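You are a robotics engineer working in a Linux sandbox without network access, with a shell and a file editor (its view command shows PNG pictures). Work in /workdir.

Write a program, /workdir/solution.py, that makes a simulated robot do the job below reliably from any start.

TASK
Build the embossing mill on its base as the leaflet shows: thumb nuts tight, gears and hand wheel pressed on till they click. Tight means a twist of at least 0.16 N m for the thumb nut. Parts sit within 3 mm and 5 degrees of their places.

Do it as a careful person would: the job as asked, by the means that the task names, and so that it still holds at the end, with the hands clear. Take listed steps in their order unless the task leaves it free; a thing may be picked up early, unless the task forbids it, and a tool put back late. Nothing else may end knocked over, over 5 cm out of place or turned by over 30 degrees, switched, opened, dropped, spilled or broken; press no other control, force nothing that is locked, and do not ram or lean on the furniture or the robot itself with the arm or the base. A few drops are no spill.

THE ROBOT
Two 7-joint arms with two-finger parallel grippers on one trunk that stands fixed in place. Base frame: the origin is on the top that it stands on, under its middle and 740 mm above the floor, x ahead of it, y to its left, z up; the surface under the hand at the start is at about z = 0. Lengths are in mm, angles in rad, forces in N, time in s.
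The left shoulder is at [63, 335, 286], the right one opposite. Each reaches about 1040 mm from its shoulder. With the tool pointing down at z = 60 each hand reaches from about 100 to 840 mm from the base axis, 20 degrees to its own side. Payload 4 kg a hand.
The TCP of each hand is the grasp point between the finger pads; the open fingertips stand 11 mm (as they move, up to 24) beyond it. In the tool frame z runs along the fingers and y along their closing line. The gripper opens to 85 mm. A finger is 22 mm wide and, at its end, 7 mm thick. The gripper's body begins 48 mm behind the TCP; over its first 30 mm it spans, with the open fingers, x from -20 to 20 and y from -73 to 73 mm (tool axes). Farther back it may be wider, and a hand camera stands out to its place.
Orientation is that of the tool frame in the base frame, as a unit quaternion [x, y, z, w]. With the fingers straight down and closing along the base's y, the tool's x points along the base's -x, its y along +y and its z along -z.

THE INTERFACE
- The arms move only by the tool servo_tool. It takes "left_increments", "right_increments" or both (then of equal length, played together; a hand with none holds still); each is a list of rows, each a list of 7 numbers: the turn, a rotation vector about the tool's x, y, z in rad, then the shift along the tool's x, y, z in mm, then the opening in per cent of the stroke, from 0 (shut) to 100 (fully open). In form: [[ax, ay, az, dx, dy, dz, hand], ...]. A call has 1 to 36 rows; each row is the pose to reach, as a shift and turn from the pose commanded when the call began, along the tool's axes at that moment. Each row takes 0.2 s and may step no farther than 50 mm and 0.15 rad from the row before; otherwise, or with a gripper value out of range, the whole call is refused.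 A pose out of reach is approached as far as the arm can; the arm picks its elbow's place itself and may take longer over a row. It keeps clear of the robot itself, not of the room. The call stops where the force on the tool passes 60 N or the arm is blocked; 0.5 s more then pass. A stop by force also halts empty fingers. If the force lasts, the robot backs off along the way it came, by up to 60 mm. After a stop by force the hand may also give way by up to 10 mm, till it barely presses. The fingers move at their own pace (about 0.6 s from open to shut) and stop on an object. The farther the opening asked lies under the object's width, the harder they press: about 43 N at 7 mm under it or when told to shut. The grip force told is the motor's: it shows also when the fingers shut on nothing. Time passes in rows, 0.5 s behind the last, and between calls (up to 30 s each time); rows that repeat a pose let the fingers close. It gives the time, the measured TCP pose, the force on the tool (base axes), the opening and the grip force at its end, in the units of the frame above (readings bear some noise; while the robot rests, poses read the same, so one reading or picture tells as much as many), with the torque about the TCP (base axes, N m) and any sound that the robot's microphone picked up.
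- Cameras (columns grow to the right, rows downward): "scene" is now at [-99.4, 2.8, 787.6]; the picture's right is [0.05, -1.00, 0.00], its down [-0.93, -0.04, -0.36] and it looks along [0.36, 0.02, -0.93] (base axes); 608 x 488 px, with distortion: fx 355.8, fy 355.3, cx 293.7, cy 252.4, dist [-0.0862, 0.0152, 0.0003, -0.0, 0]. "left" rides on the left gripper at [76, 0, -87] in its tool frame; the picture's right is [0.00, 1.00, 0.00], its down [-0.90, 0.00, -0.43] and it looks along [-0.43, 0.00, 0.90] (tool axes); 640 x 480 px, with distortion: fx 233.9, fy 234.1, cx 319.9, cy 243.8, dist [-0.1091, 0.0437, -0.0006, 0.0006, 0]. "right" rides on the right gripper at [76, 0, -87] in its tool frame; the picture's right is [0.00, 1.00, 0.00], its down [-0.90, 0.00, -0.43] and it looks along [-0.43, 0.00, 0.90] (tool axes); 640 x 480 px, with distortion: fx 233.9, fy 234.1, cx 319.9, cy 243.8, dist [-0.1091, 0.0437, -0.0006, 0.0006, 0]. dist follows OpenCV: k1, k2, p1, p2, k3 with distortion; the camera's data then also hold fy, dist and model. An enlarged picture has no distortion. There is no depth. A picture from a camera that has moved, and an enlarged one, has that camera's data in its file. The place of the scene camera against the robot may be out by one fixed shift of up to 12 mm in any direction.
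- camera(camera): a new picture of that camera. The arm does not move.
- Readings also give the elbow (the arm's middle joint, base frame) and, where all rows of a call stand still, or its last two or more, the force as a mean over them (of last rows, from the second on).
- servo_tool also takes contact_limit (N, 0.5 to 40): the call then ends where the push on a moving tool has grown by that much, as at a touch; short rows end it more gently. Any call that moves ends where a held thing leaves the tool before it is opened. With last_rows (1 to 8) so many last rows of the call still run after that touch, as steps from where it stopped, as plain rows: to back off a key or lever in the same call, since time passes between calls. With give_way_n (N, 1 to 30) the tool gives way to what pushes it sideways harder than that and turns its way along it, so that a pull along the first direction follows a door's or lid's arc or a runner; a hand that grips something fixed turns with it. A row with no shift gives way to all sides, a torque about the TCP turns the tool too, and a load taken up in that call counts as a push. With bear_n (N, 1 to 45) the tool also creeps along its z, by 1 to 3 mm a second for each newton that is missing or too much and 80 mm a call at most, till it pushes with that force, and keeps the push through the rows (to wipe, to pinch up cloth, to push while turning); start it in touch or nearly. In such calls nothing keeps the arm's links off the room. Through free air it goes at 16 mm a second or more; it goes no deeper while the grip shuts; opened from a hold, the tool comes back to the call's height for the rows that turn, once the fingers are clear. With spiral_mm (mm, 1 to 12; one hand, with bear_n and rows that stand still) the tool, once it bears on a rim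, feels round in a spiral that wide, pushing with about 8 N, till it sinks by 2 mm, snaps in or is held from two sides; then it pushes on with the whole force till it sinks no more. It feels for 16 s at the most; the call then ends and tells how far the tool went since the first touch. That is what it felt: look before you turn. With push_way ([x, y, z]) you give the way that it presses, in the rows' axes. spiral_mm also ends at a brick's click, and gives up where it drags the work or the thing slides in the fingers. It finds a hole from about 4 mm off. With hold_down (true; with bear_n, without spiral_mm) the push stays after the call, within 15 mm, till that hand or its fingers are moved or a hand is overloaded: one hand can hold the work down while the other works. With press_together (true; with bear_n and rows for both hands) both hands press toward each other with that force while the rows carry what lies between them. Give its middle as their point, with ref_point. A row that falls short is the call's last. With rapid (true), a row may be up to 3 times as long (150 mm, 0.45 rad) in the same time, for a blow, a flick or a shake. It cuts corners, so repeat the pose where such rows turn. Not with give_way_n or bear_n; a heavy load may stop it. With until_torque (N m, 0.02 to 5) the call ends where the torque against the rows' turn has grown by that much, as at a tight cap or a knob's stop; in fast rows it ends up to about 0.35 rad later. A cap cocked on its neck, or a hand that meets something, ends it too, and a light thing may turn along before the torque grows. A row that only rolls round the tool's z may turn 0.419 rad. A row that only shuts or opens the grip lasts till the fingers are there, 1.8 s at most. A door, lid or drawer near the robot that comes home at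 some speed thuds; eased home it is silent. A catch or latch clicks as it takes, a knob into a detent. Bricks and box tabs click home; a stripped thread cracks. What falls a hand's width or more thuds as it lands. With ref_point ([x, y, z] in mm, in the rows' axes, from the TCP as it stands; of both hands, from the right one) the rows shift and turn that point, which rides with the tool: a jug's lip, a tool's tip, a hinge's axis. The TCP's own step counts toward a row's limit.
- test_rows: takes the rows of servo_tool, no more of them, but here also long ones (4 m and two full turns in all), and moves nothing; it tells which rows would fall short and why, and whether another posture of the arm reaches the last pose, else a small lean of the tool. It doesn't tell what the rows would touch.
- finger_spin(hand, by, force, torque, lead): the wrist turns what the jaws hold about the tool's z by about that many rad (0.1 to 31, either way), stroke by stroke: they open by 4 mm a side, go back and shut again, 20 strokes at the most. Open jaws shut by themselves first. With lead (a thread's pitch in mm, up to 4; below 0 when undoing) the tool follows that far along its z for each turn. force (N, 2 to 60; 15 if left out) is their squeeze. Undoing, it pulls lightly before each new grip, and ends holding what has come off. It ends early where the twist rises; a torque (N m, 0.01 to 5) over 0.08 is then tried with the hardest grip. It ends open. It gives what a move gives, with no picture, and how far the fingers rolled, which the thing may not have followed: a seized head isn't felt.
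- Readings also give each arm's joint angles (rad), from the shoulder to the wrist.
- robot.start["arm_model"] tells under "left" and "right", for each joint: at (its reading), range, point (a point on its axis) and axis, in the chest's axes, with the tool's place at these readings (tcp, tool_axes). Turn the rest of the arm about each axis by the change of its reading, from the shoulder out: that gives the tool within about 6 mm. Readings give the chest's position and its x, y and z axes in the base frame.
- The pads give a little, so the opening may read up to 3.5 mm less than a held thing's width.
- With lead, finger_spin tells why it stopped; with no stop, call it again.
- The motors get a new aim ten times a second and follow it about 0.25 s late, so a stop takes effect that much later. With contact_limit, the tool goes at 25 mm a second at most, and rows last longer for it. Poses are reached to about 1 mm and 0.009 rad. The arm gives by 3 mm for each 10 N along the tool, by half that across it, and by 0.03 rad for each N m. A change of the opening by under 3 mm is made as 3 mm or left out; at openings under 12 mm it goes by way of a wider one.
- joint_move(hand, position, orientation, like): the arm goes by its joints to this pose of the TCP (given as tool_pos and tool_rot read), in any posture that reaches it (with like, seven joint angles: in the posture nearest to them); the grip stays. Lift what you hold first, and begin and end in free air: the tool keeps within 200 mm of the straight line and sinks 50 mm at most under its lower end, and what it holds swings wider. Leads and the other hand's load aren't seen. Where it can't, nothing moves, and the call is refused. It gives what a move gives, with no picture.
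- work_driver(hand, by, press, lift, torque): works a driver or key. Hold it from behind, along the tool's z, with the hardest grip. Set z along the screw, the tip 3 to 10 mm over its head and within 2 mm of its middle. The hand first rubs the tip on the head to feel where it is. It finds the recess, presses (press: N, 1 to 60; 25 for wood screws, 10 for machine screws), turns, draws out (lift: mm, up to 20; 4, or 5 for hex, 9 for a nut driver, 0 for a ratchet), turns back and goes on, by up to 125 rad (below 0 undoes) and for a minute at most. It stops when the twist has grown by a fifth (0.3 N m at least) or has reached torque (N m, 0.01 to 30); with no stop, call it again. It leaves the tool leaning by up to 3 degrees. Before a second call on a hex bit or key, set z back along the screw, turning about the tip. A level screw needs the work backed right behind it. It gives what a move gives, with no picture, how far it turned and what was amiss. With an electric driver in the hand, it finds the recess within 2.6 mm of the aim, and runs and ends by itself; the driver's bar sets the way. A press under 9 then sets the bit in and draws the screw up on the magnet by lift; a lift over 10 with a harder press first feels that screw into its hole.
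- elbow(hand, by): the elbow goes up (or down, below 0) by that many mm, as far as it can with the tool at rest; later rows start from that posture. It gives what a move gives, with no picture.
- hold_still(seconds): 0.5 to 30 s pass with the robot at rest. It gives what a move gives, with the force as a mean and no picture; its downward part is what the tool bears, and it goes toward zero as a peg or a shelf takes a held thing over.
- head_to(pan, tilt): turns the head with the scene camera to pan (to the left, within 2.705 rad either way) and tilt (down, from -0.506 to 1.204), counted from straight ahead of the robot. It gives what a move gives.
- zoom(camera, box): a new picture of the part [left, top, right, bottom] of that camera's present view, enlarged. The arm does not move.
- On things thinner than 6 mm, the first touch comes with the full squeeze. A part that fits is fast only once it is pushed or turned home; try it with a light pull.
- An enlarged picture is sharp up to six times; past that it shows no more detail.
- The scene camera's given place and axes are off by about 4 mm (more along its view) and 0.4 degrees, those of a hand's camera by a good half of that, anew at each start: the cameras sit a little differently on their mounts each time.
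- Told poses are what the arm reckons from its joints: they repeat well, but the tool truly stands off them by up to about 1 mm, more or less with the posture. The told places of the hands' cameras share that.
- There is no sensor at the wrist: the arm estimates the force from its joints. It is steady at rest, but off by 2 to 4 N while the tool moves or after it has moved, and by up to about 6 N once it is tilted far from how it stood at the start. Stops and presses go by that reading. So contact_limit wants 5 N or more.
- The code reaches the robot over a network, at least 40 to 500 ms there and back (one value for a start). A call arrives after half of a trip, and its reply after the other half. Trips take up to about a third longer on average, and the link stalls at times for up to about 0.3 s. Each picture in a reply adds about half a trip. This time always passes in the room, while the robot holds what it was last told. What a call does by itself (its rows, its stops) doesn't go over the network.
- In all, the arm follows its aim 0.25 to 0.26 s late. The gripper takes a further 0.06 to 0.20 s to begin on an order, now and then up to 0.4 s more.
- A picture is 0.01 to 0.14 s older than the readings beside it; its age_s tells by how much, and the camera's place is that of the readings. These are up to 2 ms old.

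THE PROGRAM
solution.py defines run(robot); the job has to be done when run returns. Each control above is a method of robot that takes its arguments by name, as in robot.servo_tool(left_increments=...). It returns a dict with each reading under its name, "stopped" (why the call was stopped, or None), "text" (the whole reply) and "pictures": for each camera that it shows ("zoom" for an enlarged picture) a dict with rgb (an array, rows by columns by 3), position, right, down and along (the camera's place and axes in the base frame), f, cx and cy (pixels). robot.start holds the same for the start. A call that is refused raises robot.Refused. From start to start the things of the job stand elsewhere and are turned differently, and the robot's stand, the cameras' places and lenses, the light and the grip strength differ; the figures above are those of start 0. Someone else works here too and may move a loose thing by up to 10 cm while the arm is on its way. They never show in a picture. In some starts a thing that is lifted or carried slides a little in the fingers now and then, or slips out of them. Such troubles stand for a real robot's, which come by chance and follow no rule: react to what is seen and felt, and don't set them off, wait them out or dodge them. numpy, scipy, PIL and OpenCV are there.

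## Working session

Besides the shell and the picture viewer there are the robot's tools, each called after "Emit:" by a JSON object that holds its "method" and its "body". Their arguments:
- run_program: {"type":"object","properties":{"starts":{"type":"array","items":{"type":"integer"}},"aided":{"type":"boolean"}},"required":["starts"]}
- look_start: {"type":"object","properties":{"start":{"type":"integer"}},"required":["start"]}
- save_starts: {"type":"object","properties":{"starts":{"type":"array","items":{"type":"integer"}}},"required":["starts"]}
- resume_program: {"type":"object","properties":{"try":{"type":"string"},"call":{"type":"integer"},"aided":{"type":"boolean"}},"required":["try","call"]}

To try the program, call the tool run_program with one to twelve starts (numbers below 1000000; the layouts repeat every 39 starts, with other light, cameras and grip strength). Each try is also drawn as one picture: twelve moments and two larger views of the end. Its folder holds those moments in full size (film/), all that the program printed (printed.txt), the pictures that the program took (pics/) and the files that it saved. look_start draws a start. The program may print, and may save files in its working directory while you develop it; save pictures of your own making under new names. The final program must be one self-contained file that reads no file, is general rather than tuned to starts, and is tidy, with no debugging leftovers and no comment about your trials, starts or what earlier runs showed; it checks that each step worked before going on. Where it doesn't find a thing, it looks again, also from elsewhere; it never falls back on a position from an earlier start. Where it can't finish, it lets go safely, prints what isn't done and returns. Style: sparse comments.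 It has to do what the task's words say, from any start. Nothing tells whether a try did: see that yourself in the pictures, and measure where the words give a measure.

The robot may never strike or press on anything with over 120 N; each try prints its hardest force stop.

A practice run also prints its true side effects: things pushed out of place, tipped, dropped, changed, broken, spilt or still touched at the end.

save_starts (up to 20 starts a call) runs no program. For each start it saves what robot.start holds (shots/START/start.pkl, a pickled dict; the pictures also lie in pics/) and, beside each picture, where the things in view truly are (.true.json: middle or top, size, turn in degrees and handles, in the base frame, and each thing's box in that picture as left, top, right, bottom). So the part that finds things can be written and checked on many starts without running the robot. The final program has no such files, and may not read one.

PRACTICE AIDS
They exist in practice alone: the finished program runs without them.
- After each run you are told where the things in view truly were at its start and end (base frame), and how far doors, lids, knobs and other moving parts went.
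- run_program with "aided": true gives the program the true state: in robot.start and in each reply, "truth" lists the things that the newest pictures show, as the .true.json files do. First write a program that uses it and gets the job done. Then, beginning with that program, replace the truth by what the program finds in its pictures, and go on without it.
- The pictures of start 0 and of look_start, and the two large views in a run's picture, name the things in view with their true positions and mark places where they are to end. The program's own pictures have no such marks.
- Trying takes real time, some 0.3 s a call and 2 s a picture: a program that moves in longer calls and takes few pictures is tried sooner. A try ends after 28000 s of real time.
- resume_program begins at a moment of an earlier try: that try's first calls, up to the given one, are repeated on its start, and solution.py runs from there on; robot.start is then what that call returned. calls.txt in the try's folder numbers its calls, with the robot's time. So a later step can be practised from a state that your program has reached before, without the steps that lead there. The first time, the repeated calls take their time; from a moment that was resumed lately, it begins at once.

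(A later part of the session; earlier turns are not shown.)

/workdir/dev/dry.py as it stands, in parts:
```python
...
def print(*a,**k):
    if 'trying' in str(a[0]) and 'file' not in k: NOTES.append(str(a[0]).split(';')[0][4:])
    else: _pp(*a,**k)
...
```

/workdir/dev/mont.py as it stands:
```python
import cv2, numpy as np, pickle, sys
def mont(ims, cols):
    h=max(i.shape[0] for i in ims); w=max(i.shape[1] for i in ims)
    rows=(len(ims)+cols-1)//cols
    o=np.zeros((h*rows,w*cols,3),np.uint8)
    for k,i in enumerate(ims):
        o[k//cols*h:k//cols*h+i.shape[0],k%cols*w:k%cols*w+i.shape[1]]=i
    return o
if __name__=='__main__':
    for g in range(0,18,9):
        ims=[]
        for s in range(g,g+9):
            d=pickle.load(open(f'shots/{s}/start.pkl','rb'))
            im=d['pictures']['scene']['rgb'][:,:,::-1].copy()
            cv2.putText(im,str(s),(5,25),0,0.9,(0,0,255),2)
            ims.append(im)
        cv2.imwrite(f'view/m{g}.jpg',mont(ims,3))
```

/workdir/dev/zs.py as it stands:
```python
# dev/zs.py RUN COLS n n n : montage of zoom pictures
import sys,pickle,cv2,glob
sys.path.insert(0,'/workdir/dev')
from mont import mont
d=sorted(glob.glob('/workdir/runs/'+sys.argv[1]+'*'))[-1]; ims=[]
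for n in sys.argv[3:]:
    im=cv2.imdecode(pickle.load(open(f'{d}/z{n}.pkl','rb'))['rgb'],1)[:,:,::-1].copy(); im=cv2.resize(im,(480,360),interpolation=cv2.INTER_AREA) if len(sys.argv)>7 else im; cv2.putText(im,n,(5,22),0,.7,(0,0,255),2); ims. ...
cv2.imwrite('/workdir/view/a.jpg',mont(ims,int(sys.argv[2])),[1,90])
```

```bash
cd /workdir; grep -n '=====' runs/023_start3/log.txt | tail -8; dev/l 023_start3 1000 260 | awk '/===== 13/,0'
```

```text
284:[176 354s r723] ===== 10 black bearing
312:[191 395s r880] ===== 11 pressure pad
340:[206 420s r945] ===== 12 pressure pad
367:[220 444s r1007] ===== 13 top bridge
391:[234 461s r1041] ===== 14 thumb nut
426:[252 659s r1390] ===== 18 yellow gear
461:[270 704s r1551] ===== 19 blue gear
508:[295 778s r1789] ===== 20 hand wheel
[220 444s r1007] ===== 13 top bridge
[220 444s r1007] choose ('top bridge', 'left', 1.15, 'grasp', ([ 0. , 4.03, 39.97, 116.47, -116.47, 20.42]), 'tilt', 20, 'open', (32.0), 'rel', 0.0, ([ 0., 0., 120.])) (0.1s)
[221 448s r1011] sv left 13 {} [461.2, -354.5, 125.2] gap 32.5 F [0.4, -0.2, -1.5] err [ 0.6 0.5 0.2 -0. 0.2 -0.2] 
[222 448s r1012] update 7 [('top bridge', 461.2, -358.9, 16.0, 17, 1.73)]
[222 448s r1012] choose ('top bridge', 'left', 0.52, 'grasp', ([ 0. , 4.1 , 39.98, 116.38, -116.38, 20.57]), 'tilt', 20, 'open', (32.0), 'rel', 0.0, ([ 0., 0., 120.])) (0.0s)
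[223 449s r1014] sv left 2 {} [460.8, -355.7, 42.5] gap 32.5 F [-0.4, -1.4, 0.3] err [ 1.1 -0.3 0.6 -0.2 -0.1 0.2] 
[224 450s r1015] sv left 1 {'cl': 9} [459.7, -354.1, 39.0] gap 32.5 F [-0.7, -1.0, -2.8] err [ 0.8 0.6 -0.4 -0.1 -0.2 0. ] 
[225 451s r1017] sv left 1 {'cl': 40} [459.7, -354.6, 39.0] gap 16.1 F [-0.6, -0.7, -3.0] err [ 0.8 0.1 -0.4 -0.1 -0.2 0. ] 
[226 455s r1026] sv left 17 {} [297.7, 12.8, 194.3] gap 16.1 F [0.6, -1.1, -5.0] err [-0.2 0.1 0. -0.1 0.1 0.2] 
[227 455s r1026] sight_load 0.82 moved [ 1.65 0.08 -0.51] [-0.13 0.05 0.14] at [-2.72 0.08 23.42]
[228 455s r1028] sight_seat (([0., 0., 0., 0., 0., 0.]), 'part', ([-0.53, -1.47, 35.36, -0.08, 0.35, 0. ])) (1.0s)
[229 457s r1030] sv left 2 {} [298.1, 14.1, 186.2] gap 16.1 F [0.0, -1.0, -5.0] err [-0.1 -0. -0.8 -0.2 -0.1 0. ] 
[230 458s r1034] sv left 7 {'cl': 8} [298.5, 14.5, 163.3] gap 16.1 F [0.6, -0.2, -4.4] err [ 0.5 0.3 -0.4 -0.3 -0.2 0.1] 
[230 458s r1034] advance (True, (4.0, 6.5, 4, 8), 'part', ([ 0.65, 0.28, 4.36, -0.09, -0.14, 0.01])) (4.1s)
[231 459s r1035] sv left 1 {'cl': 15} [297.9, 14.4, 159.3] gap 16.1 F [0.3, -1.1, -3.7] err [-0.1 0.2 -0.4 -0.3 -0.2 -0.1] 
[231 459s r1035] advance (True, (0.4, 4.5, 45, 15), 'part', ([ 0.06, 0.19, 0.36, -0.09, -0.17, -0.15])) (1.5s)
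[232 460s r1039] sv left 1 {'cl': 40} [298.2, 14.6, 159.3] gap 23.6 F [-0.3, -1.2, -2.1] err [ 0.2 0.4 -0.4 -0.2 0.3 -0. ] 
[233 461s r1040] sv left 2 {} [298.1, 14.7, 192.5] gap 23.6 F [-0.5, -0.6, -2.3] err [ 0.3 0.5 0.1 0.2 0.3 -0. ] 
[234 461s r1041] offset ('top bridge', 0.76, ([-0.25, 0.35, -0.69, -0.02, 0.45, -0.09])) (1.0s)
[234 461s r1041] CKPT p13 call 234
[234 461s r1041] ===== 14 thumb nut
[234 461s r1043] choose ('thumb nut', 'left', 0.63, 'grasp', ([ -0. , -0. , 28.59, -127.28, 127.28, 0. ]), 'tilt', 0, 'open', 41.6, 'rel', 0.0, ([-30., 70., 128.])) (2.5s)
[235 466s r1049] sv left 10 {} [221.1, -146.6, 113.5] gap 41.5 F [-1.5, -0.2, -0.3] err [ 0.3 0.5 -0.2 -0. 0. 0.2] 
[236 466s r1051] update 7 [('blue gear', 331.1, -127.1, 6.1, 10, 1.73), ('yellow gear', 246.0, -219.2, 6.6, 22, 1.6), ('thumb nut', 166.1, -107.6, 9.0, 0, 1.42), ('thumb nut', 220.5, -146.4, 8.6, 0, 1.31)]
[236 466s r1052] choose ('thumb nut', 'left', 0.09, 'grasp', ([ 0. , 0. , 28.58, 127.28, -127.28, 0.01]), 'tilt', 0, 'open', 41.6, 'rel', 0.0, ([-30., 70., 128.])) (1.4s)
[237 470s r1056] sv left 4 {} [166.1, -107.6, 114.1] gap 41.5 F [-0.4, -1.0, -0.5] err [ 0.1 0.4 0.3 -0.1 -0.2 -0.1] 
[238 470s r1057] update 6 [('thumb nut', 220.8, -146.5, 8.1, 0, 1.74), ('thumb nut', 166.2, -107.7, 8.6, 0, 1.31)]
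[238 470s r1059] choose ('thumb nut', 'left', 0.14, 'grasp', ([ 0. , -0. , 28.94, -127.27, 127.27, 0.02]), 'tilt', 0, 'open', 41.6, 'rel', 0.0, ([-30., 70., 128.])) (1.7s)
[239 473s r1062] sv left 2 {} [166.3, -108.1, 47.2] gap 41.5 F [-0.2, 0.3, -1.2] err [ 0.4 -0.1 -0.4 -0.1 0.1 0. ] 
[240 475s r1064] sv left 1 {'cl': 9} [165.7, -107.6, 28.5] gap 41.5 F [0.7, 0.8, -1.1] err [-0.1 -0. -0.5 0.1 -0.1 0.2] 
[241 476s r1067] sv left 1 {'cl': 40} [165.6, -107.7, 28.5] gap 25.1 F [0.7, 0.7, -0.8] err [-0.2 -0.1 -0.5 -0.1 -0.1 0.2] 
[242 479s r1074] sv left 12 {} [268.9, 78.8, 182.1] gap 25.1 F [-0.3, -0.5, 0.1] err [-0.1 0.6 -0.4 0.3 -0.1 0. ] 
[243 479s r1075] sight_load 0.94 moved [-0.71 0. 0.48] [-0.01 0.41 -0. ] at [-0.7 0.07 20.42]
[244 479s r1076] sight_seat (([ 0.33, 0.45, 0.08, 0.02, -0. , -0.1 ]), 'part', ([ 0.65, 0.45, 24.68, -0.08, 0.02, -0.07])) (1.1s)
[245 481s r1079] sv left 2 {} [267.9, 77.8, 177.9] gap 25.1 F [-0.1, -0.7, -0.8] err [-0.4 0.1 0.1 0.2 -0.1 -0.1] 
[246 483s r1084] sv left 6 {'cl': 6} [268.2, 78.9, 164.4] gap 25.1 F [-0.2, -0.8, -0.6] err [0. 0. 0. 0. 0. 0.] STOP stopped in row 6 (left hand): CONTACT
[246 483s r1084] advance (True, (5.0, 11.0, 3, 6), 'part', ([-0.03, 0.58, 6.98, -0.08, 0.02, -0.07])) (5.2s)
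[247 484s r1087] sv left 3 {'bear_n': 5, 'push_way': ([ 0.01, -0. , 1. ])} [268.2, 78.9, 164.3] gap 25.1 F [-2.8, 2.5, 7.4] err [ 0. 0. 0. -0. 0. 0.] 
[247 484s r1087] text: left joints allow a turn about the tool's z of: [3.84, -5.236]
[247 484s r1087] pressed 0.1 moment [0.04 0.16 0.09]
[248 534s r1180] finger_spin left 0 {'by': 12.566370614359172, 'lead': 1.25, 'torque': 0.24} [267.9, 80.4, 161.5] gap 38.1 F [-0.9, -1.5, -0.9] err [ 0. 0. 0. -0. 0. -0.] 
[248 534s r1180] text: fingers rolled: 12.566 | strokes: 5
[249 592s r1273] finger_spin left 0 {'by': 12.566370614359172, 'lead': 1.25, 'torque': 0.24} [267.7, 79.6, 159.2] gap 38.4 F [0.6, -0.8, -0.5] err [ 0. 0. 0. 0. -0. -0.] 
[249 592s r1273] text: fingers rolled: 12.566 | strokes: 5
[250 658s r1388] finger_spin left 0 {'by': 12.566370614359172, 'lead': 1.25, 'torque': 0.24} [268.1, 79.9, 156.4] gap 38.4 F [0.0, -0.9, 0.0] err [ 0. 0. 0. -0. -0. -0.] STOP the twist at the wrist rose to the torque asked for 
[250 658s r1388] text: fingers rolled: 11.956 | strokes: 6 | stopped: the twist at the wrist rose to the torque asked for
[251 659s r1389] sv left 2 {} [267.9, 79.5, 182.8] gap 38.1 F [-0.6, -0.7, -0.4] err [-0.2 -0.4 0.4 -0.1 -0.1 -0. ] 
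[252 659s r1390] offset ('thumb nut', 0.86, ([ 0.34, -0.4 , -0.53, -0.3 , 0.82, 0. ])) (0.9s)
[252 659s r1390] CKPT p14 call 252
[252 659s r1390] ===== 18 yellow gear
[252 659s r1400] choose ('yellow gear', 'right', 2.75, 'grasp', ([ 3.3 , -0.88, 25.32, -176.5 , 23.24, 15.48]), 'tilt', 10, 'open', 58.8, 'rel', 0.0, ([ 0., -83., 94.])) (9.9s)
[253 674s r1416] sv left 21 {} [524.9, 327.7, 795.5] gap 38.4 F [2.1, 3.6, 2.7] err [-1.2 0.2 1. -0.1 0.2 0.1] 
[254 679s r1422] sv right 22 {} [249.4, -218.4, 111.1] gap 58.3 F [1.9, 0.1, 0.3] err [ 0.7 2.7 0.5 0. -0. 0.3] 
[255 679s r1423] update 5 [('thumb nut', 328.5, -266.1, 8.6, 0, 1.68), ('thumb nut', 216.9, -145.8, 8.0, 0, 1.6), ('yellow gear', 244.1, -219.1, 7.1, 22, 1.56)]
[255 679s r1428] choose ('yellow gear', 'right', 1.66, 'grasp', ([ 3.29, -0.88, 25.33, -176.51, 23.24, 15.41]), 'tilt', 10, 'open', 58.8, 'rel', 0.0, ([ 0., -83., 94.])) (4.9s)
[256 686s r1435] sv right 2 {} [247.5, -218.8, 41.2] gap 58.3 F [0.7, 0.4, -0.6] err [ 0.7 2.5 -0.2 0.1 -0.1 -0. ] 
[257 687s r1436] sv right 1 {'cl': 9} [247.4, -218.6, 27.0] gap 58.3 F [0.7, 0.2, 0.8] err [ 0.5 2.6 0.4 0.1 -0.4 -0.2] 
[258 688s r1439] sv right 1 {'cl': 40} [247.3, -218.5, 27.1] gap 39.1 F [1.3, -0.6, 0.7] err [ 0.4 2.7 0.5 0.2 -0.4 -0.1] 
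[259 694s r1451] sv right 27 {} [301.5, -120.2, 95.1] gap 39.1 F [5.4, 1.9, 4.0] err [ 0.6 3. 0.4 0. -0.1 0. ] 
[260 694s r1452] sight_load 0.92 moved [ 0.65 0.38 -0.14] [-0.02 -0.24 0.1 ] at [ 0.54 0.41 19.51]
[261 694s r1454] sight_seat (([-0.26, 0.01, 0.61, -0.02, 0.01, 0.07]), 'part', ([ 1.42, -0.98, 19.86, -0.2 , 0.33, -0.4 ])) (1.4s)
[262 696s r1456] sv right 2 {} [300.1, -116.5, 96.3] gap 39.1 F [5.1, 1.8, 3.0] err [ 0.9 2.9 1. 0.3 -0.3 -0.1] 
[263 697s r1475] sv right 5 {'cl': 8} [299.5, -100.2, 95.5] gap 39.1 F [4.7, 1.5, 2.8] err [ 0.7 3.1 0.8 0.1 -0.1 0. ] 
[263 697s r1475] advance (True, (0, 9, 4, 8), 'part', ([-0.42, -0.21, -0.15, -0.1 , 0.18, -0.22])) (19.1s)
[264 698s r1494] sv right 3 {'bear_n': 20, 'push_way': ([ 0.17, -0. , 0.98])} [300.0, -95.2, 95.0] gap 38.8 F [2.8, -13.8, 4.5] err [ 0. 0. 0. -0. 0. -0.] 
[264 698s r1494] text: right joints allow a turn about the tool's z of: [5.585, -2.967]
[264 698s r1494] pressed 5.0 moment [-0.71 -0.14 0.82]
[265 700s r1506] sv right 3 {'bear_n': 32, 'push_way': ([ 0.17, -0. , 0.98])} [300.4, -93.1, 94.5] gap 38.8 F [0.3, -30.6, 7.0] err [ 0. 0. 0. -0. 0. 0.] 
[265 700s r1506] text: right joints allow a turn about the tool's z of: [5.585, -2.967]
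[265 700s r1506] pressed 2.1 moment [-0.6 -0.18 0.79]
[266 701s r1516] sv right 3 {'bear_n': 45, 'push_way': ([ 0.17, -0. , 0.99])} [300.4, -92.8, 94.5] gap 38.8 F [-3.1, -46.4, 9.0] err [ 0. 0. 0. -0. -0. -0.] 
[266 701s r1516] text: right joints allow a turn about the tool's z of: [5.585, -2.967]
[266 701s r1516] pressed 0.3 moment [-0.45 -0.2 0.78]
[267 702s r1528] sv right 3 {'bear_n': 4, 'push_way': ([0.17, 0. , 0.99])} [300.3, -93.2, 94.6] gap 38.8 F [4.6, -2.8, 2.6] err [ 0. 0. 0. -0. 0. 0.] 
[267 702s r1528] text: right joints allow a turn about the tool's z of: [5.585, -2.967]
[267 702s r1528] pressed -0.4 moment [-0.75 -0.17 0.66]
[268 703s r1543] sv right 1 {'cl': 40} [300.2, -93.5, 94.1] gap 45.6 F [3.9, 2.6, 2.6] err [-0.1 -0.3 -0.5 -0. 0.1 0.1] 
[269 704s r1550] sv right 2 {} [299.8, -118.9, 95.6] gap 45.6 F [5.0, 3.3, 2.6] err [-0.5 2.5 0.9 0.1 0. 0.2] 
[270 704s r1551] offset ('yellow gear', 0.85, ([-0.15, -1.16, -1.35, -0.88, -0.37, -1.86])) (1.0s)
[270 704s r1551] CKPT p18 call 270
[270 704s r1551] ===== 19 blue gear
[270 704s r1559] choose ('blue gear', 'right', 3.31, 'grasp', ([ -0.88, -3.29, 25.34, -104.61, 136.33, 9.14]), 'tilt', 10, 'open', 58.8, 'rel', 0.0, ([ 0., -83., 54.])) (7.7s)
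[271 719s r1575] sv right 32 {} [330.7, -130.7, 110.7] gap 58.9 F [1.0, 1.0, -0.4] err [-0.7 2.3 1.1 0.2 0.2 -0.1] 
[272 719s r1576] update 4 [('blue gear', 328.7, -127.2, 6.3, 10, 1.74), ('thumb nut', 216.9, -146.2, 7.9, 0, 1.39)]
[272 719s r1584] choose ('blue gear', 'right', 2.87, 'grasp', ([ -0.88, -3.28, 25.32, -104.62, 136.34, 9.12]), 'tilt', 10, 'open', 58.8, 'rel', 0.0, ([ 0., -83., 54.])) (8.1s)
[273 729s r1595] sv right 2 {} [329.1, -130.8, 41.3] gap 58.9 F [1.9, 0.9, -0.1] err [-0.3 2.3 1.3 -0.1 0.1 0. ] 
[274 730s r1596] sv right 1 {'cl': 9} [327.7, -130.2, 25.5] gap 58.9 F [1.1, 1.6, 0.9] err [-1.2 2.6 1.2 -0.2 0. 0.2] 
[275 731s r1598] sv right 1 {'cl': 40} [327.7, -130.2, 25.4] gap 38.1 F [1.0, 1.5, 0.9] err [-1.2 2.6 1.1 -0.2 0. 0.2] 
[275 731s r1598] PRINT the fingers did not close on the blue gear; trying again
[276 734s r1602] sv right 2 {'cl': 20} [328.1, -130.6, 95.5] gap 59.2 F [1.4, 0.4, -1.4] err [-0.7 2.5 1.2 -0.3 -0. 0.2] 
[277 736s r1605] sv right 7 {} [329.5, -129.5, 238.9] gap 85.2 F [1.3, 0.9, -0.3] err [-0.2 1.7 1. -0. -0.2 0.1] 
[278 736s r1606] update 4 [('blue gear', 325.9, -127.6, 6.2, 12, 1.71), ('thumb nut', 216.7, -147.2, 7.7, 0, 1.69)]
[278 736s r1615] choose ('blue gear', 'right', 4.64, 'grasp', ([ 0. , -3.4 , 25.33, -122.06, 122.06, 10.66]), 'tilt', 10, 'open', 58.8, 'rel', 0.0, ([ 0., -83., 54.])) (8.5s)
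[279 747s r1625] sv right 6 {} [326.2, -129.9, 110.4] gap 59.2 F [1.3, 1.8, -0.1] err [-0.4 2.6 0.8 -0.2 0.1 -0. ] 
[280 747s r1627] update 5 [('blue gear', 326.2, -127.2, 6.6, 12, 1.74), ('thumb nut', 216.4, -146.0, 7.7, 0, 1.53)]
[280 747s r1635] choose ('blue gear', 'right', 4.11, 'grasp', ([ 0. , -3.39, 25.32, -122.07, 122.07, 10.63]), 'tilt', 10, 'open', 58.8, 'rel', 0.0, ([ 0., -83., 54.])) (8.4s)
[281 757s r1645] sv right 2 {} [327.4, -130.4, 41.7] gap 59.2 F [-0.4, 1.7, 0.1] err [-0.2 2.5 1.1 0. 0.1 0. ] 
[282 758s r1646] sv right 1 {'cl': 9} [326.0, -130.8, 25.6] gap 59.2 F [1.4, 1.2, -0.5] err [-1.3 2.3 0.8 -0.2 0.2 0.1] 
[283 759s r1648] sv right 1 {'cl': 40} [326.1, -130.8, 25.8] gap 39.1 F [1.3, 1.0, -0.4] err [-1.2 2.3 1. -0.2 0. 0.1] 
[284 767s r1663] sv right 33 {} [298.1, -139.1, 57.3] gap 39.1 F [5.2, 2.2, 2.9] err [-0.9 2.1 0.7 0.1 -0. 0.1] 
[285 767s r1664] sight_load 0.94 moved [-1.72 -0.9 -1.01] [-0.1 -0.32 -0.02] at [-1.72 -0.78 18.6 ]
[286 767s r1665] sight_seat (([-0.22, 0.22, -0.55, 0.01, -0.09, 0.09]), 'part', ([-0.31, -2.08, 41.09, -0.07, 0.03, -0.04])) (1.2s)
[287 768s r1668] sv right 2 {} [298.5, -132.0, 59.8] gap 39.1 F [4.8, 2.0, 1.2] err [-0.8 2.1 1.1 0. 0. 0.2] 
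[288 770s r1711] sv right 9 {'cl': 8} [298.5, -97.7, 58.8] gap 39.1 F [2.7, 2.1, 2.1] err [-0.8 2.4 0.7 -0.1 0.1 0.2] 
[288 770s r1711] advance (True, (0, 9, 4, 8), 'part', ([ 0.03, -0.5 , -0.31, -0.07, 0.03, -0.04])) (43.7s)
[289 772s r1731] sv right 3 {'bear_n': 20, 'push_way': ([0.17, 0. , 0.99])} [298.5, -94.3, 58.4] gap 39.1 F [0.5, -13.5, 3.5] err [0. 0. 0. 0. 0. 0.] 
[289 772s r1731] text: right joints allow a turn about the tool's z of: [0.524, -5.585]
[289 772s r1731] pressed 3.4 moment [-0.62 0.02 0.59]
[290 773s r1746] sv right 3 {'bear_n': 32, 'push_way': ([0.17, 0. , 0.99])} [298.9, -93.1, 58.1] gap 39.1 F [-3.4, -32.3, 7.0] err [0. 0. 0. 0. 0. 0.] 
[290 773s r1746] text: right joints allow a turn about the tool's z of: [0.524, -5.585]
[290 773s r1746] pressed 1.2 moment [-0.44 0.01 0.74]
[291 774s r1762] sv right 3 {'bear_n': 45, 'push_way': ([0.17, 0. , 0.99])} [299.0, -92.8, 58.1] gap 39.1 F [-6.3, -45.3, 9.0] err [ 0. 0. 0. 0. -0. -0.] 
[291 774s r1762] text: right joints allow a turn about the tool's z of: [0.524, -5.585]
[291 774s r1762] pressed 0.3 moment [-0.29 -0.02 0.8 ]
[292 775s r1776] sv right 3 {'bear_n': 4, 'push_way': ([0.17, 0. , 0.99])} [299.0, -93.2, 58.1] gap 39.1 F [1.1, -5.4, 1.9] err [ 0. 0. 0. -0. -0. -0.] 
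[292 775s r1776] text: right joints allow a turn about the tool's z of: [0.524, -5.585]
[292 775s r1776] pressed -0.4 moment [-0.49 0.03 0.6 ]
[293 777s r1788] sv right 1 {'cl': 40} [298.9, -93.4, 58.1] gap 45.9 F [3.7, 2.8, 2.9] err [-0.1 -0.2 0. 0.2 -0.1 0.1] 
[294 778s r1788] sv right 2 {} [298.3, -134.7, 59.4] gap 45.9 F [3.6, 3.2, 3.6] err [-0.5 2.3 1. 0.2 -0.1 -0.1] 
[295 778s r1789] offset ('blue gear', 0.49, ([-0.03, -0.09, -0.53, -0.2 , 0.15, -0.13])) (0.6s)
[295 778s r1789] CKPT p19 call 295
[295 778s r1789] ===== 20 hand wheel
[296 785s r1794] sv right 33 {} [524.4, -326.2, 795.6] gap 45.9 F [0.8, 2.0, 1.2] err [-1.9 2.5 1.5 -0.1 0. -0.2] 
[302 785s r1799] update 3 [('thumb nut', 322.0, -353.1, 9.0, 0, 1.7), ('thumb nut', 331.7, -266.4, 8.6, 0, 1.65), ('thumb nut', 220.5, -146.4, 9.0, 0, 1.6)]
[303 792s r1806] sv left 21 {} [141.1, 459.8, 229.8] gap 85.2 F [0.6, -0.3, -0.2] err [-1.1 -0.6 0.1 0.1 -0. 0.2] 
[304 792s r1808] update 3 []
[305 797s r1814] sv left 17 {} [139.2, 10.4, 232.9] gap 85.2 F [0.3, 0.9, -0.7] err [-0.2 -0.2 -0.3 -0.1 0. -0. ] 
[306 797s r1815] update 3 [('thumb nut', 220.3, -147.8, 8.9, 0, 1.63)]
[307 801s r1817] sv left 11 {} [203.3, -330.1, 192.9] gap 85.2 F [-0.1, -1.7, -4.0] err [ 1.3 -0.2 0. 0.1 -0.1 0. ] 
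[308 801s r1818] update 4 [('thumb nut', 321.4, -353.0, 8.6, 0, 1.65), ('hand wheel', 134.7, -418.1, 20.5, 73, 1.6)]
[308 801s r1820] choose ('hand wheel', 'left', 1.7, 'grasp', ([ 3.53, -3.53, 22.29, -49.38, -119.22, -24.59]), 'tilt', 53, 'open', 72, 'rel', 0.0, ([ 0., -95., 54.])) (2.1s)
[308 801s r1820] PRINT the left hand has no room; trying another way
[308 801s r1823] choose ('hand wheel', 'right', 1.92, 'grasp', ([ 0. , -2.33, 24.06, -106.03, 106.03, 35.46]), 'tilt', 37, 'open', 72, 'rel', 0.0, ([ 0., -95., 54.])) (3.1s)
[309 812s r1835] sv left 27 {} [523.6, 330.2, 793.5] gap 85.2 F [2.4, 2.4, 2.7] err [-1.4 0.4 0.3 0.2 -0.3 -0. ] 
[310 818s r1841] sv right 25 {} [138.5, -418.4, 108.5] gap 71.9 F [2.7, -0.4, 0.1] err [-0.7 2.9 0.4 -0.1 0. 0.1] 
[311 818s r1842] update 4 [('hand wheel', 133.9, -416.6, 20.9, 85, 1.6)]
[311 818s r1844] choose ('hand wheel', 'right', 1.33, 'grasp', ([ -0.59, -2.2 , 24.02, -90.03, 117.33, 30.05]), 'tilt', 37, 'open', 72, 'rel', 0.0, ([ 0., -95., 54.])) (1.7s)
[312 821s r1847] sv right 3 {} [135.7, -417.2, 46.1] gap 71.9 F [1.3, 0.6, 1.0] err [-1.1 2.8 0.4 0.1 0.2 -0.1] 
[313 823s r1848] sv right 1 {'cl': 9} [136.3, -417.3, 25.0] gap 71.9 F [2.2, 0.2, 0.5] err [-0.9 2.7 0.4 0.2 0.1 -0. ] 
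[314 824s r1851] sv right 1 {'cl': 40} [136.4, -417.4, 25.2] gap 53.6 F [1.4, 0.4, 0.2] err [-0.8 2.6 0.6 0.1 0.2 0.1] 
[315 829s r1862] sv right 22 {} [300.2, -137.7, 56.4] gap 53.6 F [2.6, 2.0, 1.8] err [-0.5 2.8 0.9 0.1 -0.2 -0.1] 
[316 829s r1863] sight_load 0.81 moved [-0.25 -0.49 -0.42] [ 1.18 -0.13 1.35] at [ 0.38 -0.34 4.14]
[317 829s r1864] sight_seat (([-0.11, 0.25, 0.81, 0.04, 0.18, -0.03]), 'part', ([ 0.57, 0.63, 26.83, -0.02, -0.25, -1.3 ])) (1.0s)
[318 830s r1866] sv right 2 {} [299.4, -133.3, 55.6] gap 53.6 F [1.6, 1.3, 0.6] err [-0.7 2.3 0.8 0. -0. 0.1] 
[319 832s r1881] sv right 6 {'cl': 8} [299.9, -110.4, 56.1] gap 53.6 F [1.7, 0.7, 1.5] err [-0.5 2.8 1.1 -0.2 -0.2 -0.1] 
[319 832s r1881] advance (True, (0, 9, 4, 8), 'part', ([ 0.38, 0.24, -0.46, -0.21, -0.22, 0.15])) (14.7s)
[320 833s r1895] sv right 3 {'bear_n': 20, 'push_way': ([ 0.6 , -0.01, 0.8 ])} [300.2, -107.8, 55.8] gap 53.6 F [-0.2, -20.2, 1.8] err [ 0. 0. 0. -0. -0. -0.] 
[320 833s r1895] text: right joints allow a turn about the tool's z of: [5.585, -2.967]
[320 833s r1895] pressed 2.6 moment [-0.24 0.06 0.46]
[321 834s r1909] sv right 3 {'bear_n': 32, 'push_way': ([ 0.6 , -0.01, 0.8 ])} [300.4, -107.3, 55.8] gap 53.6 F [-2.1, -31.8, 5.6] err [ 0. 0. 0. -0. -0. 0.] 
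[321 834s r1909] text: right joints allow a turn about the tool's z of: [5.585, -2.967]
[321 834s r1909] pressed 0.5 moment [-0.2 0.07 0.58]
[322 836s r1924] sv right 3 {'bear_n': 45, 'push_way': ([ 0.6 , -0.01, 0.8 ])} [300.3, -103.7, 56.0] gap 53.3 F [-2.3, -39.1, 4.5] err [0. 0. 0. 0. 0. 0.] 
[322 836s r1924] text: right joints allow a turn about the tool's z of: [5.585, -2.967]
[322 836s r1924] pressed 3.6 moment [-0.3 0. 0.67]
[323 837s r1940] sv right 3 {'bear_n': 4, 'push_way': ([ 0.61, -0.01, 0.79])} [299.9, -104.4, 55.6] gap 53.3 F [2.6, -4.7, 1.9] err [ 0. 0. 0. 0. -0. -0.] 
[323 837s r1940] text: right joints allow a turn about the tool's z of: [5.585, -2.967]
[323 837s r1940] pressed -0.7 moment [-0.37 0.07 0.46]
[324 839s r1955] sv right 1 {'cl': 40} [300.0, -104.6, 55.7] gap 60.5 F [2.6, 1.1, 1.5] err [ 0.1 -0.2 0.1 0. -0. 0. ] 
[325 840s r1956] sv right 2 {} [299.4, -136.2, 55.8] gap 60.5 F [3.9, 2.0, 1.4] err [-0.6 1.7 0.2 0.5 -0. -0.1] 
[326 840s r1957] offset ('hand wheel', 0.78, ([-0.21, -1.12, -2.26, -0.13, -0.03, 0. ])) (0.9s)
[326 840s r1957] CKPT p20 call 326
[327 846s r1963] sv right 25 {} [529.2, -326.0, 794.3] gap 60.5 F [2.0, 2.6, 1.1] err [ 2.9 -3. -2. 0.4 0.3 0.1] 
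[328 846s r1964] sv right 2 {'cl': 20} [525.2, -329.1, 795.2] gap 60.5 F [2.2, 1.5, 1.6] err [ 3.2 -3.5 -1.7 0.3 0.2 -0.2] 
[328 846s r1964] DONE
```

View /workdir/runs/023_start3/film.png

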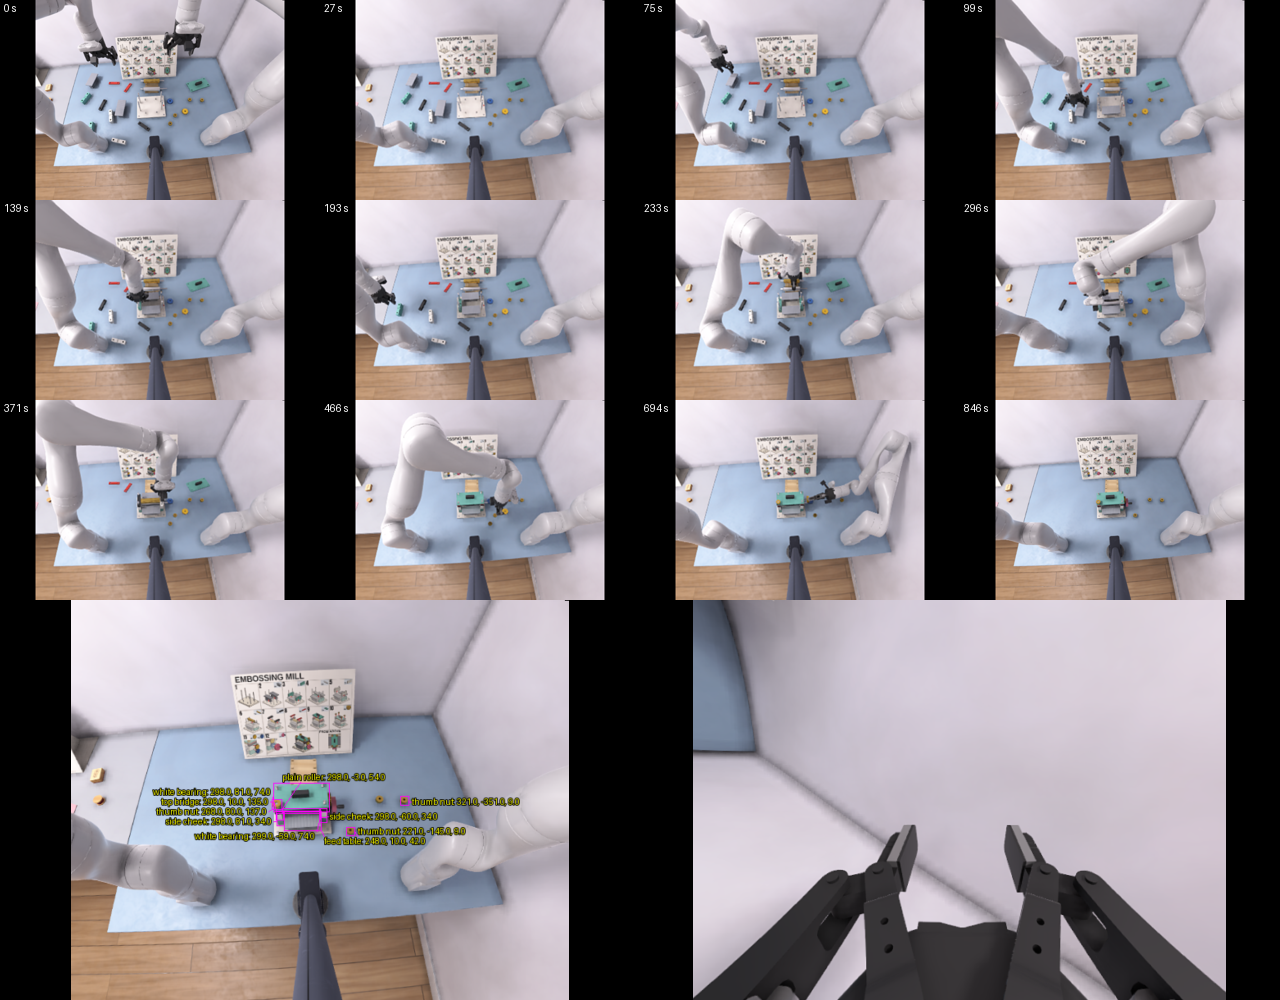

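```bash
cd /workdir && grep -n 'zoom' runs/023_start3/log.txt | tail -22 | cut -c1-90; python3 dev/zs.py 023_start3 2 261 270 286 295 317 326; grep -c HEARD runs/023_start*/log.txt; grep HEARD runs/023_start*/log.txt | cut -c1-250 | head
```

```text
437:[260 694s r1452] zoom right [262 239 379 327]
439:[261 694s r1454] zoom right [230 130 538 361]
458:[270 704s r1551] zoom right [260 213 383 305]
464:[272 719s r1576] zoom right [138  33 500 304]
473:[278 736s r1606] zoom right [204  98 437 273]
477:[280 747s r1626] zoom right [139  34 501 306]
484:[285 767s r1664] zoom right [262 239 379 327]
486:[286 767s r1665] zoom right [178  89 462 303]
505:[295 778s r1789] zoom right [262 206 376 291]
510:[297 785s r1794] zoom scene [310 218 548 409]
511:[298 785s r1795] zoom scene [156 225 406 426]
512:[299 785s r1795] zoom scene [  6 234 256 435]
513:[300 785s r1796] zoom scene [316 129 476 257]
514:[301 785s r1797] zoom scene [190 132 359 267]
515:[302 785s r1797] zoom scene [ 67 140 235 275]
518:[304 792s r1807] zoom left [101   0 536 326]
521:[306 797s r1814] zoom left [103   0 534 323]
524:[308 801s r1817] zoom left [122   0 524 301]
531:[311 818s r1842] zoom right [ 85   0 558 355]
538:[316 829s r1863] zoom right [237 233 404 358]
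540:[317 829s r1864] zoom right [135   0 506 277]
559:[326 840s r1957] zoom right [226 174 413 314]
runs/023_start12/log.txt:0
runs/023_start20/log.txt:0
runs/023_start3/log.txt:0
runs/023_start8/log.txt:0
```

View /workdir/view/a.jpg

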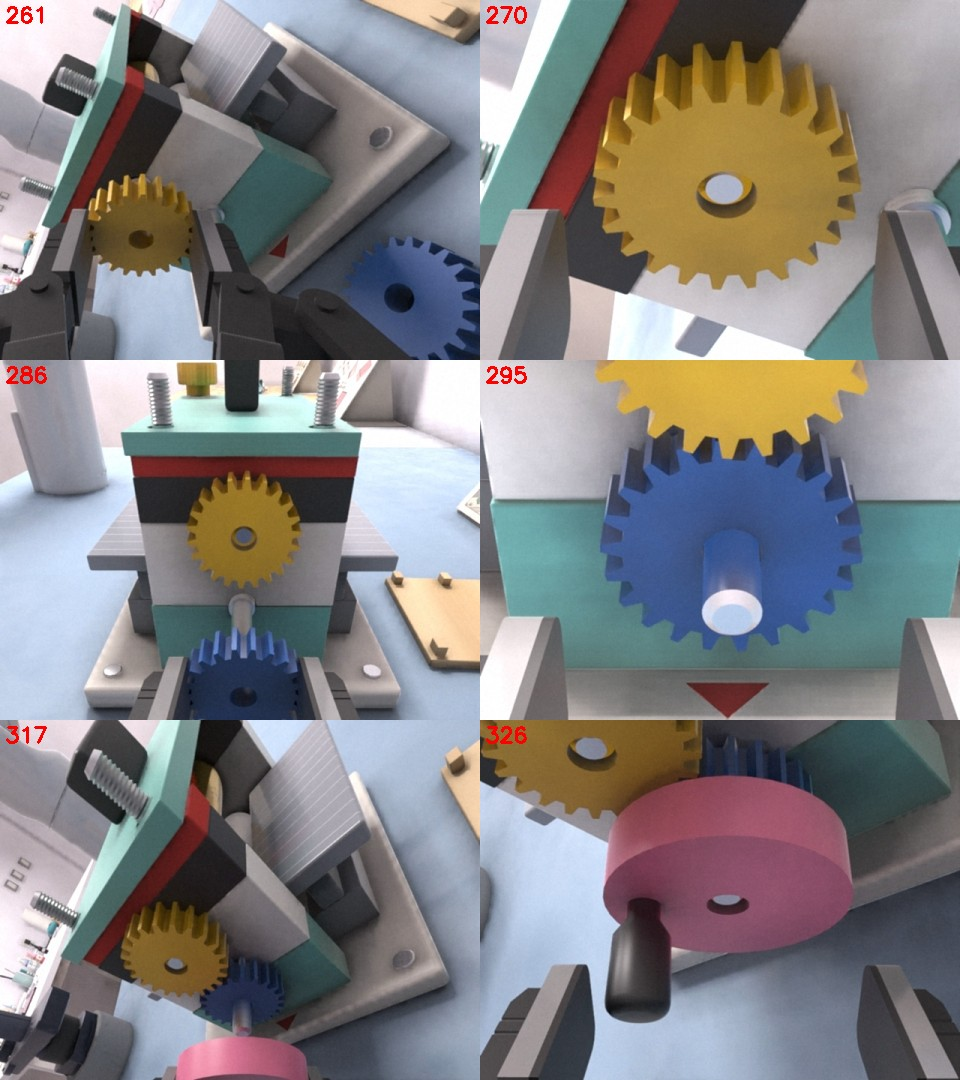

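```bash
cd /workdir && grep -rn -i -E 'heard|thud|click|sound' runs/*/log.txt runs/*/printed.txt runs/*/calls.txt 2>/dev/null | cut -c1-260 | head -20; sed -n 258,272p runs/023_start3/calls.txt | cut -c1-300; python3 - <<'E'
import pickle
for n in (260,285,316):
    r=pickle.load(open(f'/workdir/runs/023_start3/z{n}.pkl','rb'))['readings']; print(r['right_finger_force'],r['right_finger_gap'])
print(pickle.load(open(f'/workdir/runs/023_start3/z326.pkl','rb'))['readings'])
E
```

```text
runs/018_start17/log.txt:57:[200 483s r220]    text: left joints allow a turn about the tool's z of: [4.363, -3.316] | heard: thud | stopped in row 7 (left hand): the held thing left the tool; the commanded pose is now the measured one
258 688.3 s servo_tool
259 694.4 s servo_tool
260 694.4 s zoom
261 694.6 s zoom
262 695.6 s servo_tool
263 697.2 s servo_tool
264 698.3 s servo_tool
265 699.5 s servo_tool
266 700.6 s servo_tool
267 701.8 s servo_tool
268 703.2 s servo_tool
269 704.1 s servo_tool
270 704.2 s zoom
271 719.0 s servo_tool
272 719.1 s zoom
28.8 39.1
32.6 39.1
47.3 53.6
{'stopped': None, 'time_s': 839.7, 'left_tool_pos': [524.0, 329.8, 793.1], 'left_tool_rot': [0.409, 0.735, 0.263, 0.472], 'left_wrist_force': [2.3, 2.7, 2.3], 'left_moment': [-0.19, 0.42, -0.34], 'left_finger_gap': 85.2, 'left_finger_force': 0.1, 'left_joint angles': [0.058, -0.106, 0.045, 0.913, 0.016, 1.192, -2.131], 'left_elbow': [16.1, 338.0, 704.1], 'right_tool_pos': [299.4, -136.2, 55.8], 'right_tool_rot': [0.705, 0.471, 0.064, -0.526], 'right_wrist_force': [3.9, 2.0, 1.4], 'right_moment': [-0.28, 0.32, 0.65], 'right_finger_gap': 60.5, 'right_finger_force': 0.1, 'right_joint angles': [-0.48, 1.101, -0.454, 2.075, -0.632, 0.85, 1.916], 'right_elbow': [389.0, -507.9, 478.0], 'chest position': [0.0, -0.1, 285.9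], 'chest axes': [[1.0, 0.0, 0.0], [0.0, 1.0, 0.0], [0.0, 0.0, 1.0]], 'head pan, tilt': [-0.07, 1.091], '0.88 times; it has an f, cx and cy of its own': '', '5.30 times; it has an f, cx and cy of its own': '', 'left_mean force': [2.3, 2.58, 2.72], 'right_mean force': [2.52, 0.84, 1.57], "left joints allow a turn about the tool's z of": [5.236, -0.873], "right joints allow a turn about the tool's z of": [5.76, -2.967], '3.11 times; it has an f, cx and cy of its own': '', '1.70 times; it has an f, cx and cy of its own': '', '2.28 times; it has an f, cx and cy of its own': '', '1.62 times; it has an f, cx and cy of its own': '', '3.15 times; it has an f, cx and cy of its own': '', '2.29 times; it has an f, cx and cy of its own': '', '1.61 times; it has an f, cx and cy of its own': '', '2.35 times; it has an f, cx and cy of its own': '', '2.32 times; it has an f, cx and cy of its own': '', '2.18 times; it has an f, cx and cy of its own': '', '3.61 times; it has an f, cx and cy of its own': '', '3.52 times; it has an f, cx and cy of its own': '', '3.36 times; it has an f, cx and cy of its own': '', '1.83 times; it has an f, cx and cy of its own': '', '1.77 times; it has an f, cx and cy of its own': '', '1.20 times; it has an f, cx and cy of its own': '', '1.79 times; it has an f, cx and cy of its own': '', '1.73 times; it has an f, cx and cy of its own': '', '1.92 times; it has an f, cx and cy of its own': '', '1.18 times; it has an f, cx and cy of its own': '', '1.90 times; it has an f, cx and cy of its own': '', '1.84 times; it has an f, cx and cy of its own': '', '2.44 times; it has an f, cx and cy of its own': '', '2.63 times; it has an f, cx and cy of its own': '', 'stopped in row 7 (left hand)': "the force on the tool changed by as much as was asked; the commanded pose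 now lies on the row's line, as far along as the tool got", 'the left tool went since the first touch': [-1.4, 1.4, -16.4], '4.19 times; it has an f, cx and cy of its own': '', '1.38 times; it has an f, cx and cy of its own': '', '2.61 times; it has an f, cx and cy of its own': '', '1.86 times; it has an f, cx and cy of its own': '', '2.67 times; it has an f, cx and cy of its own': '', '4.28 times; it has an f, cx and cy of its own': '', '1.08 times; it has an f, cx and cy of its own': '', '1.09 times; it has an f, cx and cy of its own': '', '1.15 times; it has an f, cx and cy of its own': '', '2.51 times; it has an f, cx and cy of its own': '', '3.46 times; it has an f, cx and cy of its own': '', '1.64 times; it has an f, cx and cy of its own': '', '2.54 times; it has an f, cx and cy of its own': '', '2.21 times; it has an f, cx and cy of its own': '', '3.09 times; it has an f, cx and cy of its own': '', '1.69 times; it has an f, cx and cy of its own': '', '1.13 times; it has an f, cx and cy of its own': '', '1.46 times; it has an f, cx and cy of its own': '', 'stopped in row 6 (right hand)': "the force on the tool changed by as much as was asked; the commanded pose now lies on the row's line, as far along as the tool got", 'the right tool went since the first touch': [-0.4, -3.5, -8.0], 'stopped in row 3 (right hand)': 'it sank and bears again, or is held from two sides; the commanded pose is now the measured one', '1.76 times; it has an f, cx and cy of its own': '', '2.33 times; it has an f, cx and cy of its own': '', '3.20 times; it has an f, cx and cy of its own': '', '1.75 times; it has an f, cx and cy of its own': '', '2.34 times; it has an f, cx and cy of its own': '', 'stopped in row 1 (left hand)': "the force on the tool changed by as much as was asked; the commanded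 pose now lies on the row's line, as far along as the tool got", '3.10 times; it has an f, cx and cy of its own': '', '1.74 times; it has an f, cx and cy of its own': '', '2.79 times; it has an f, cx and cy of its own': '', '2.27 times; it has an f, cx and cy of its own': '', 'stopped in row 3 (left hand)': 'it sank and bears again, or is held from two sides; the commanded pose is now the measured one', '3.06 times; it has an f, cx and cy of its own': '', '2.77 times; it has an f, cx and cy of its own': '', '2.24 times; it has an f, cx and cy of its own': '', 'stopped in row 8 (left hand)': "the force on the tool changed by as much as was asked; the commanded pose now lies on the row's line, as far along as the tool got", '1.45 times; it has an f, cx and cy of its own': '', '2.22 times; it has an f, cx and cy of its own': '', '1.58 times; it has an f, cx and cy of its own': '', '5.87 times; it has an f, cx and cy of its own': '', '1.66 times; it has an f, cx and cy of its own': '', 'stopped in row 6 (left hand)': "the force on the tool changed by as much as was asked; the commanded pose now lies on the row's line, as far along as the tool got", 'fingers rolled': 11.956, 'strokes': 6, '5.90 times; it has an f, cx and cy of its own': '', '5.35 times; it has an f, cx and cy of its own': '', '1.94 times; it has an f, cx and cy of its own': '', '5.13 times; it has an f, cx and cy of its own': '', '2.60 times; it has an f, cx and cy of its own': '', '2.11 times; it has an f, cx and cy of its own': '', '5.55 times; it has an f, cx and cy of its own': '', '1.37 times; it has an f, cx and cy of its own': '', '1.49 times; it has an f, cx and cy of its own': '', '1.26 times; it has an f, cx and cy of its own': '', '3.69 times; it has an f, cx and cy of its own': '', '3.33 times; it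 has an f, cx and cy of its own': ''}
```

```bash
cd /workdir && ls shots/3 shots/3/pics runs/023_start3 runs/023_start3/film | grep -v '^z' | tr '\n' ' '; echo; python3 - <<'E'
import json,glob,collections
c=collections.Counter()
for f in glob.glob('/workdir/shots/*/pics/*.true.json'):
    j=json.load(open(f))
    for t in (j if isinstance(j,list) else j.get('things',[])): c[t.get('name')]+=1
print(c)
j=json.load(open(sorted(glob.glob('/workdir/shots/3/pics/*scene.true.json'))[0]))
print(type(j), j.keys() if isinstance(j,dict) else '')
for t in (j if isinstance(j,list) else j['things'])[9:14]: print(t)
E
```

```text
runs/023_start3: calls.txt film film.png log.txt p1.ck p10.ck p11.ck p12.ck p13.ck p14.ck p18.ck p19.ck p2.ck p20.ck p3.ck p4.ck p5.ck p6.ck p7.ck p8.ck p9.ck pics prepared.ck printed.txt solution.py  runs/023_start3/film: 00_0s.png 01_27s.png 02_75s.png 03_99s.png 04_139s.png 05_193s.png 06_233s.png 07_296s.png 08_371s.png 09_466s.png 10_694s.png 11_846s.png  shots/3: pics start.pkl  shots/3/pics: 000_left.json 000_left.png 000_left.true.json 000_right.json 000_right.png 000_right.true.json 000_scene.json 000_scene.png 000_scene.true.json 
Counter({'thumb nut': 351, 'side cheek': 234, 'white bearing': 234, 'black bearing': 234, 'pressure pad': 234, 'feed table': 234, 'plain roller': 117, 'patterned roller': 117, 'top bridge': 117})
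<class 'dict'> dict_keys(['time_s', 'things'])
{'name': 'feed table', 'centre': [534.0, 439.0, 28.0], 'size': [114.0, 54.0, 55.0], 'yaw': 166.0, 'tilt': 0, 'foot_top_z': [0.0, 55.0], 'box': [122, 177, 154, 217]}
{'name': 'plain roller', 'centre': [433.0, -18.0, 22.0], 'size': [31.0, 31.0, 195.0], 'yaw': -178.0, 'tilt': 90, 'foot_top_z': [6.0, 37.0], 'box': [255, 211, 322, 222]}
{'name': 'patterned roller', 'centre': [506.0, -13.0, 22.0], 'size': [31.0, 31.0, 177.0], 'yaw': -179.0, 'tilt': 90, 'foot_top_z': [6.0, 37.0], 'box': [256, 192, 314, 203]}
{'name': 'top bridge', 'centre': [461.0, -357.0, 16.0], 'size': [164.0, 84.0, 32.0], 'yaw': 107.0, 'tilt': 0, 'foot_top_z': [0.0, 32.0], 'box': [367, 188, 427, 226]}
{'name': 'thumb nut', 'centre': [321.0, -351.0, 9.0], 'size': [26.0, 26.0, 18.0], 'yaw': 106.0, 'tilt': 0, 'foot_top_z': [0.0, 18.0], 'box': [402, 239, 412, 250]}
```

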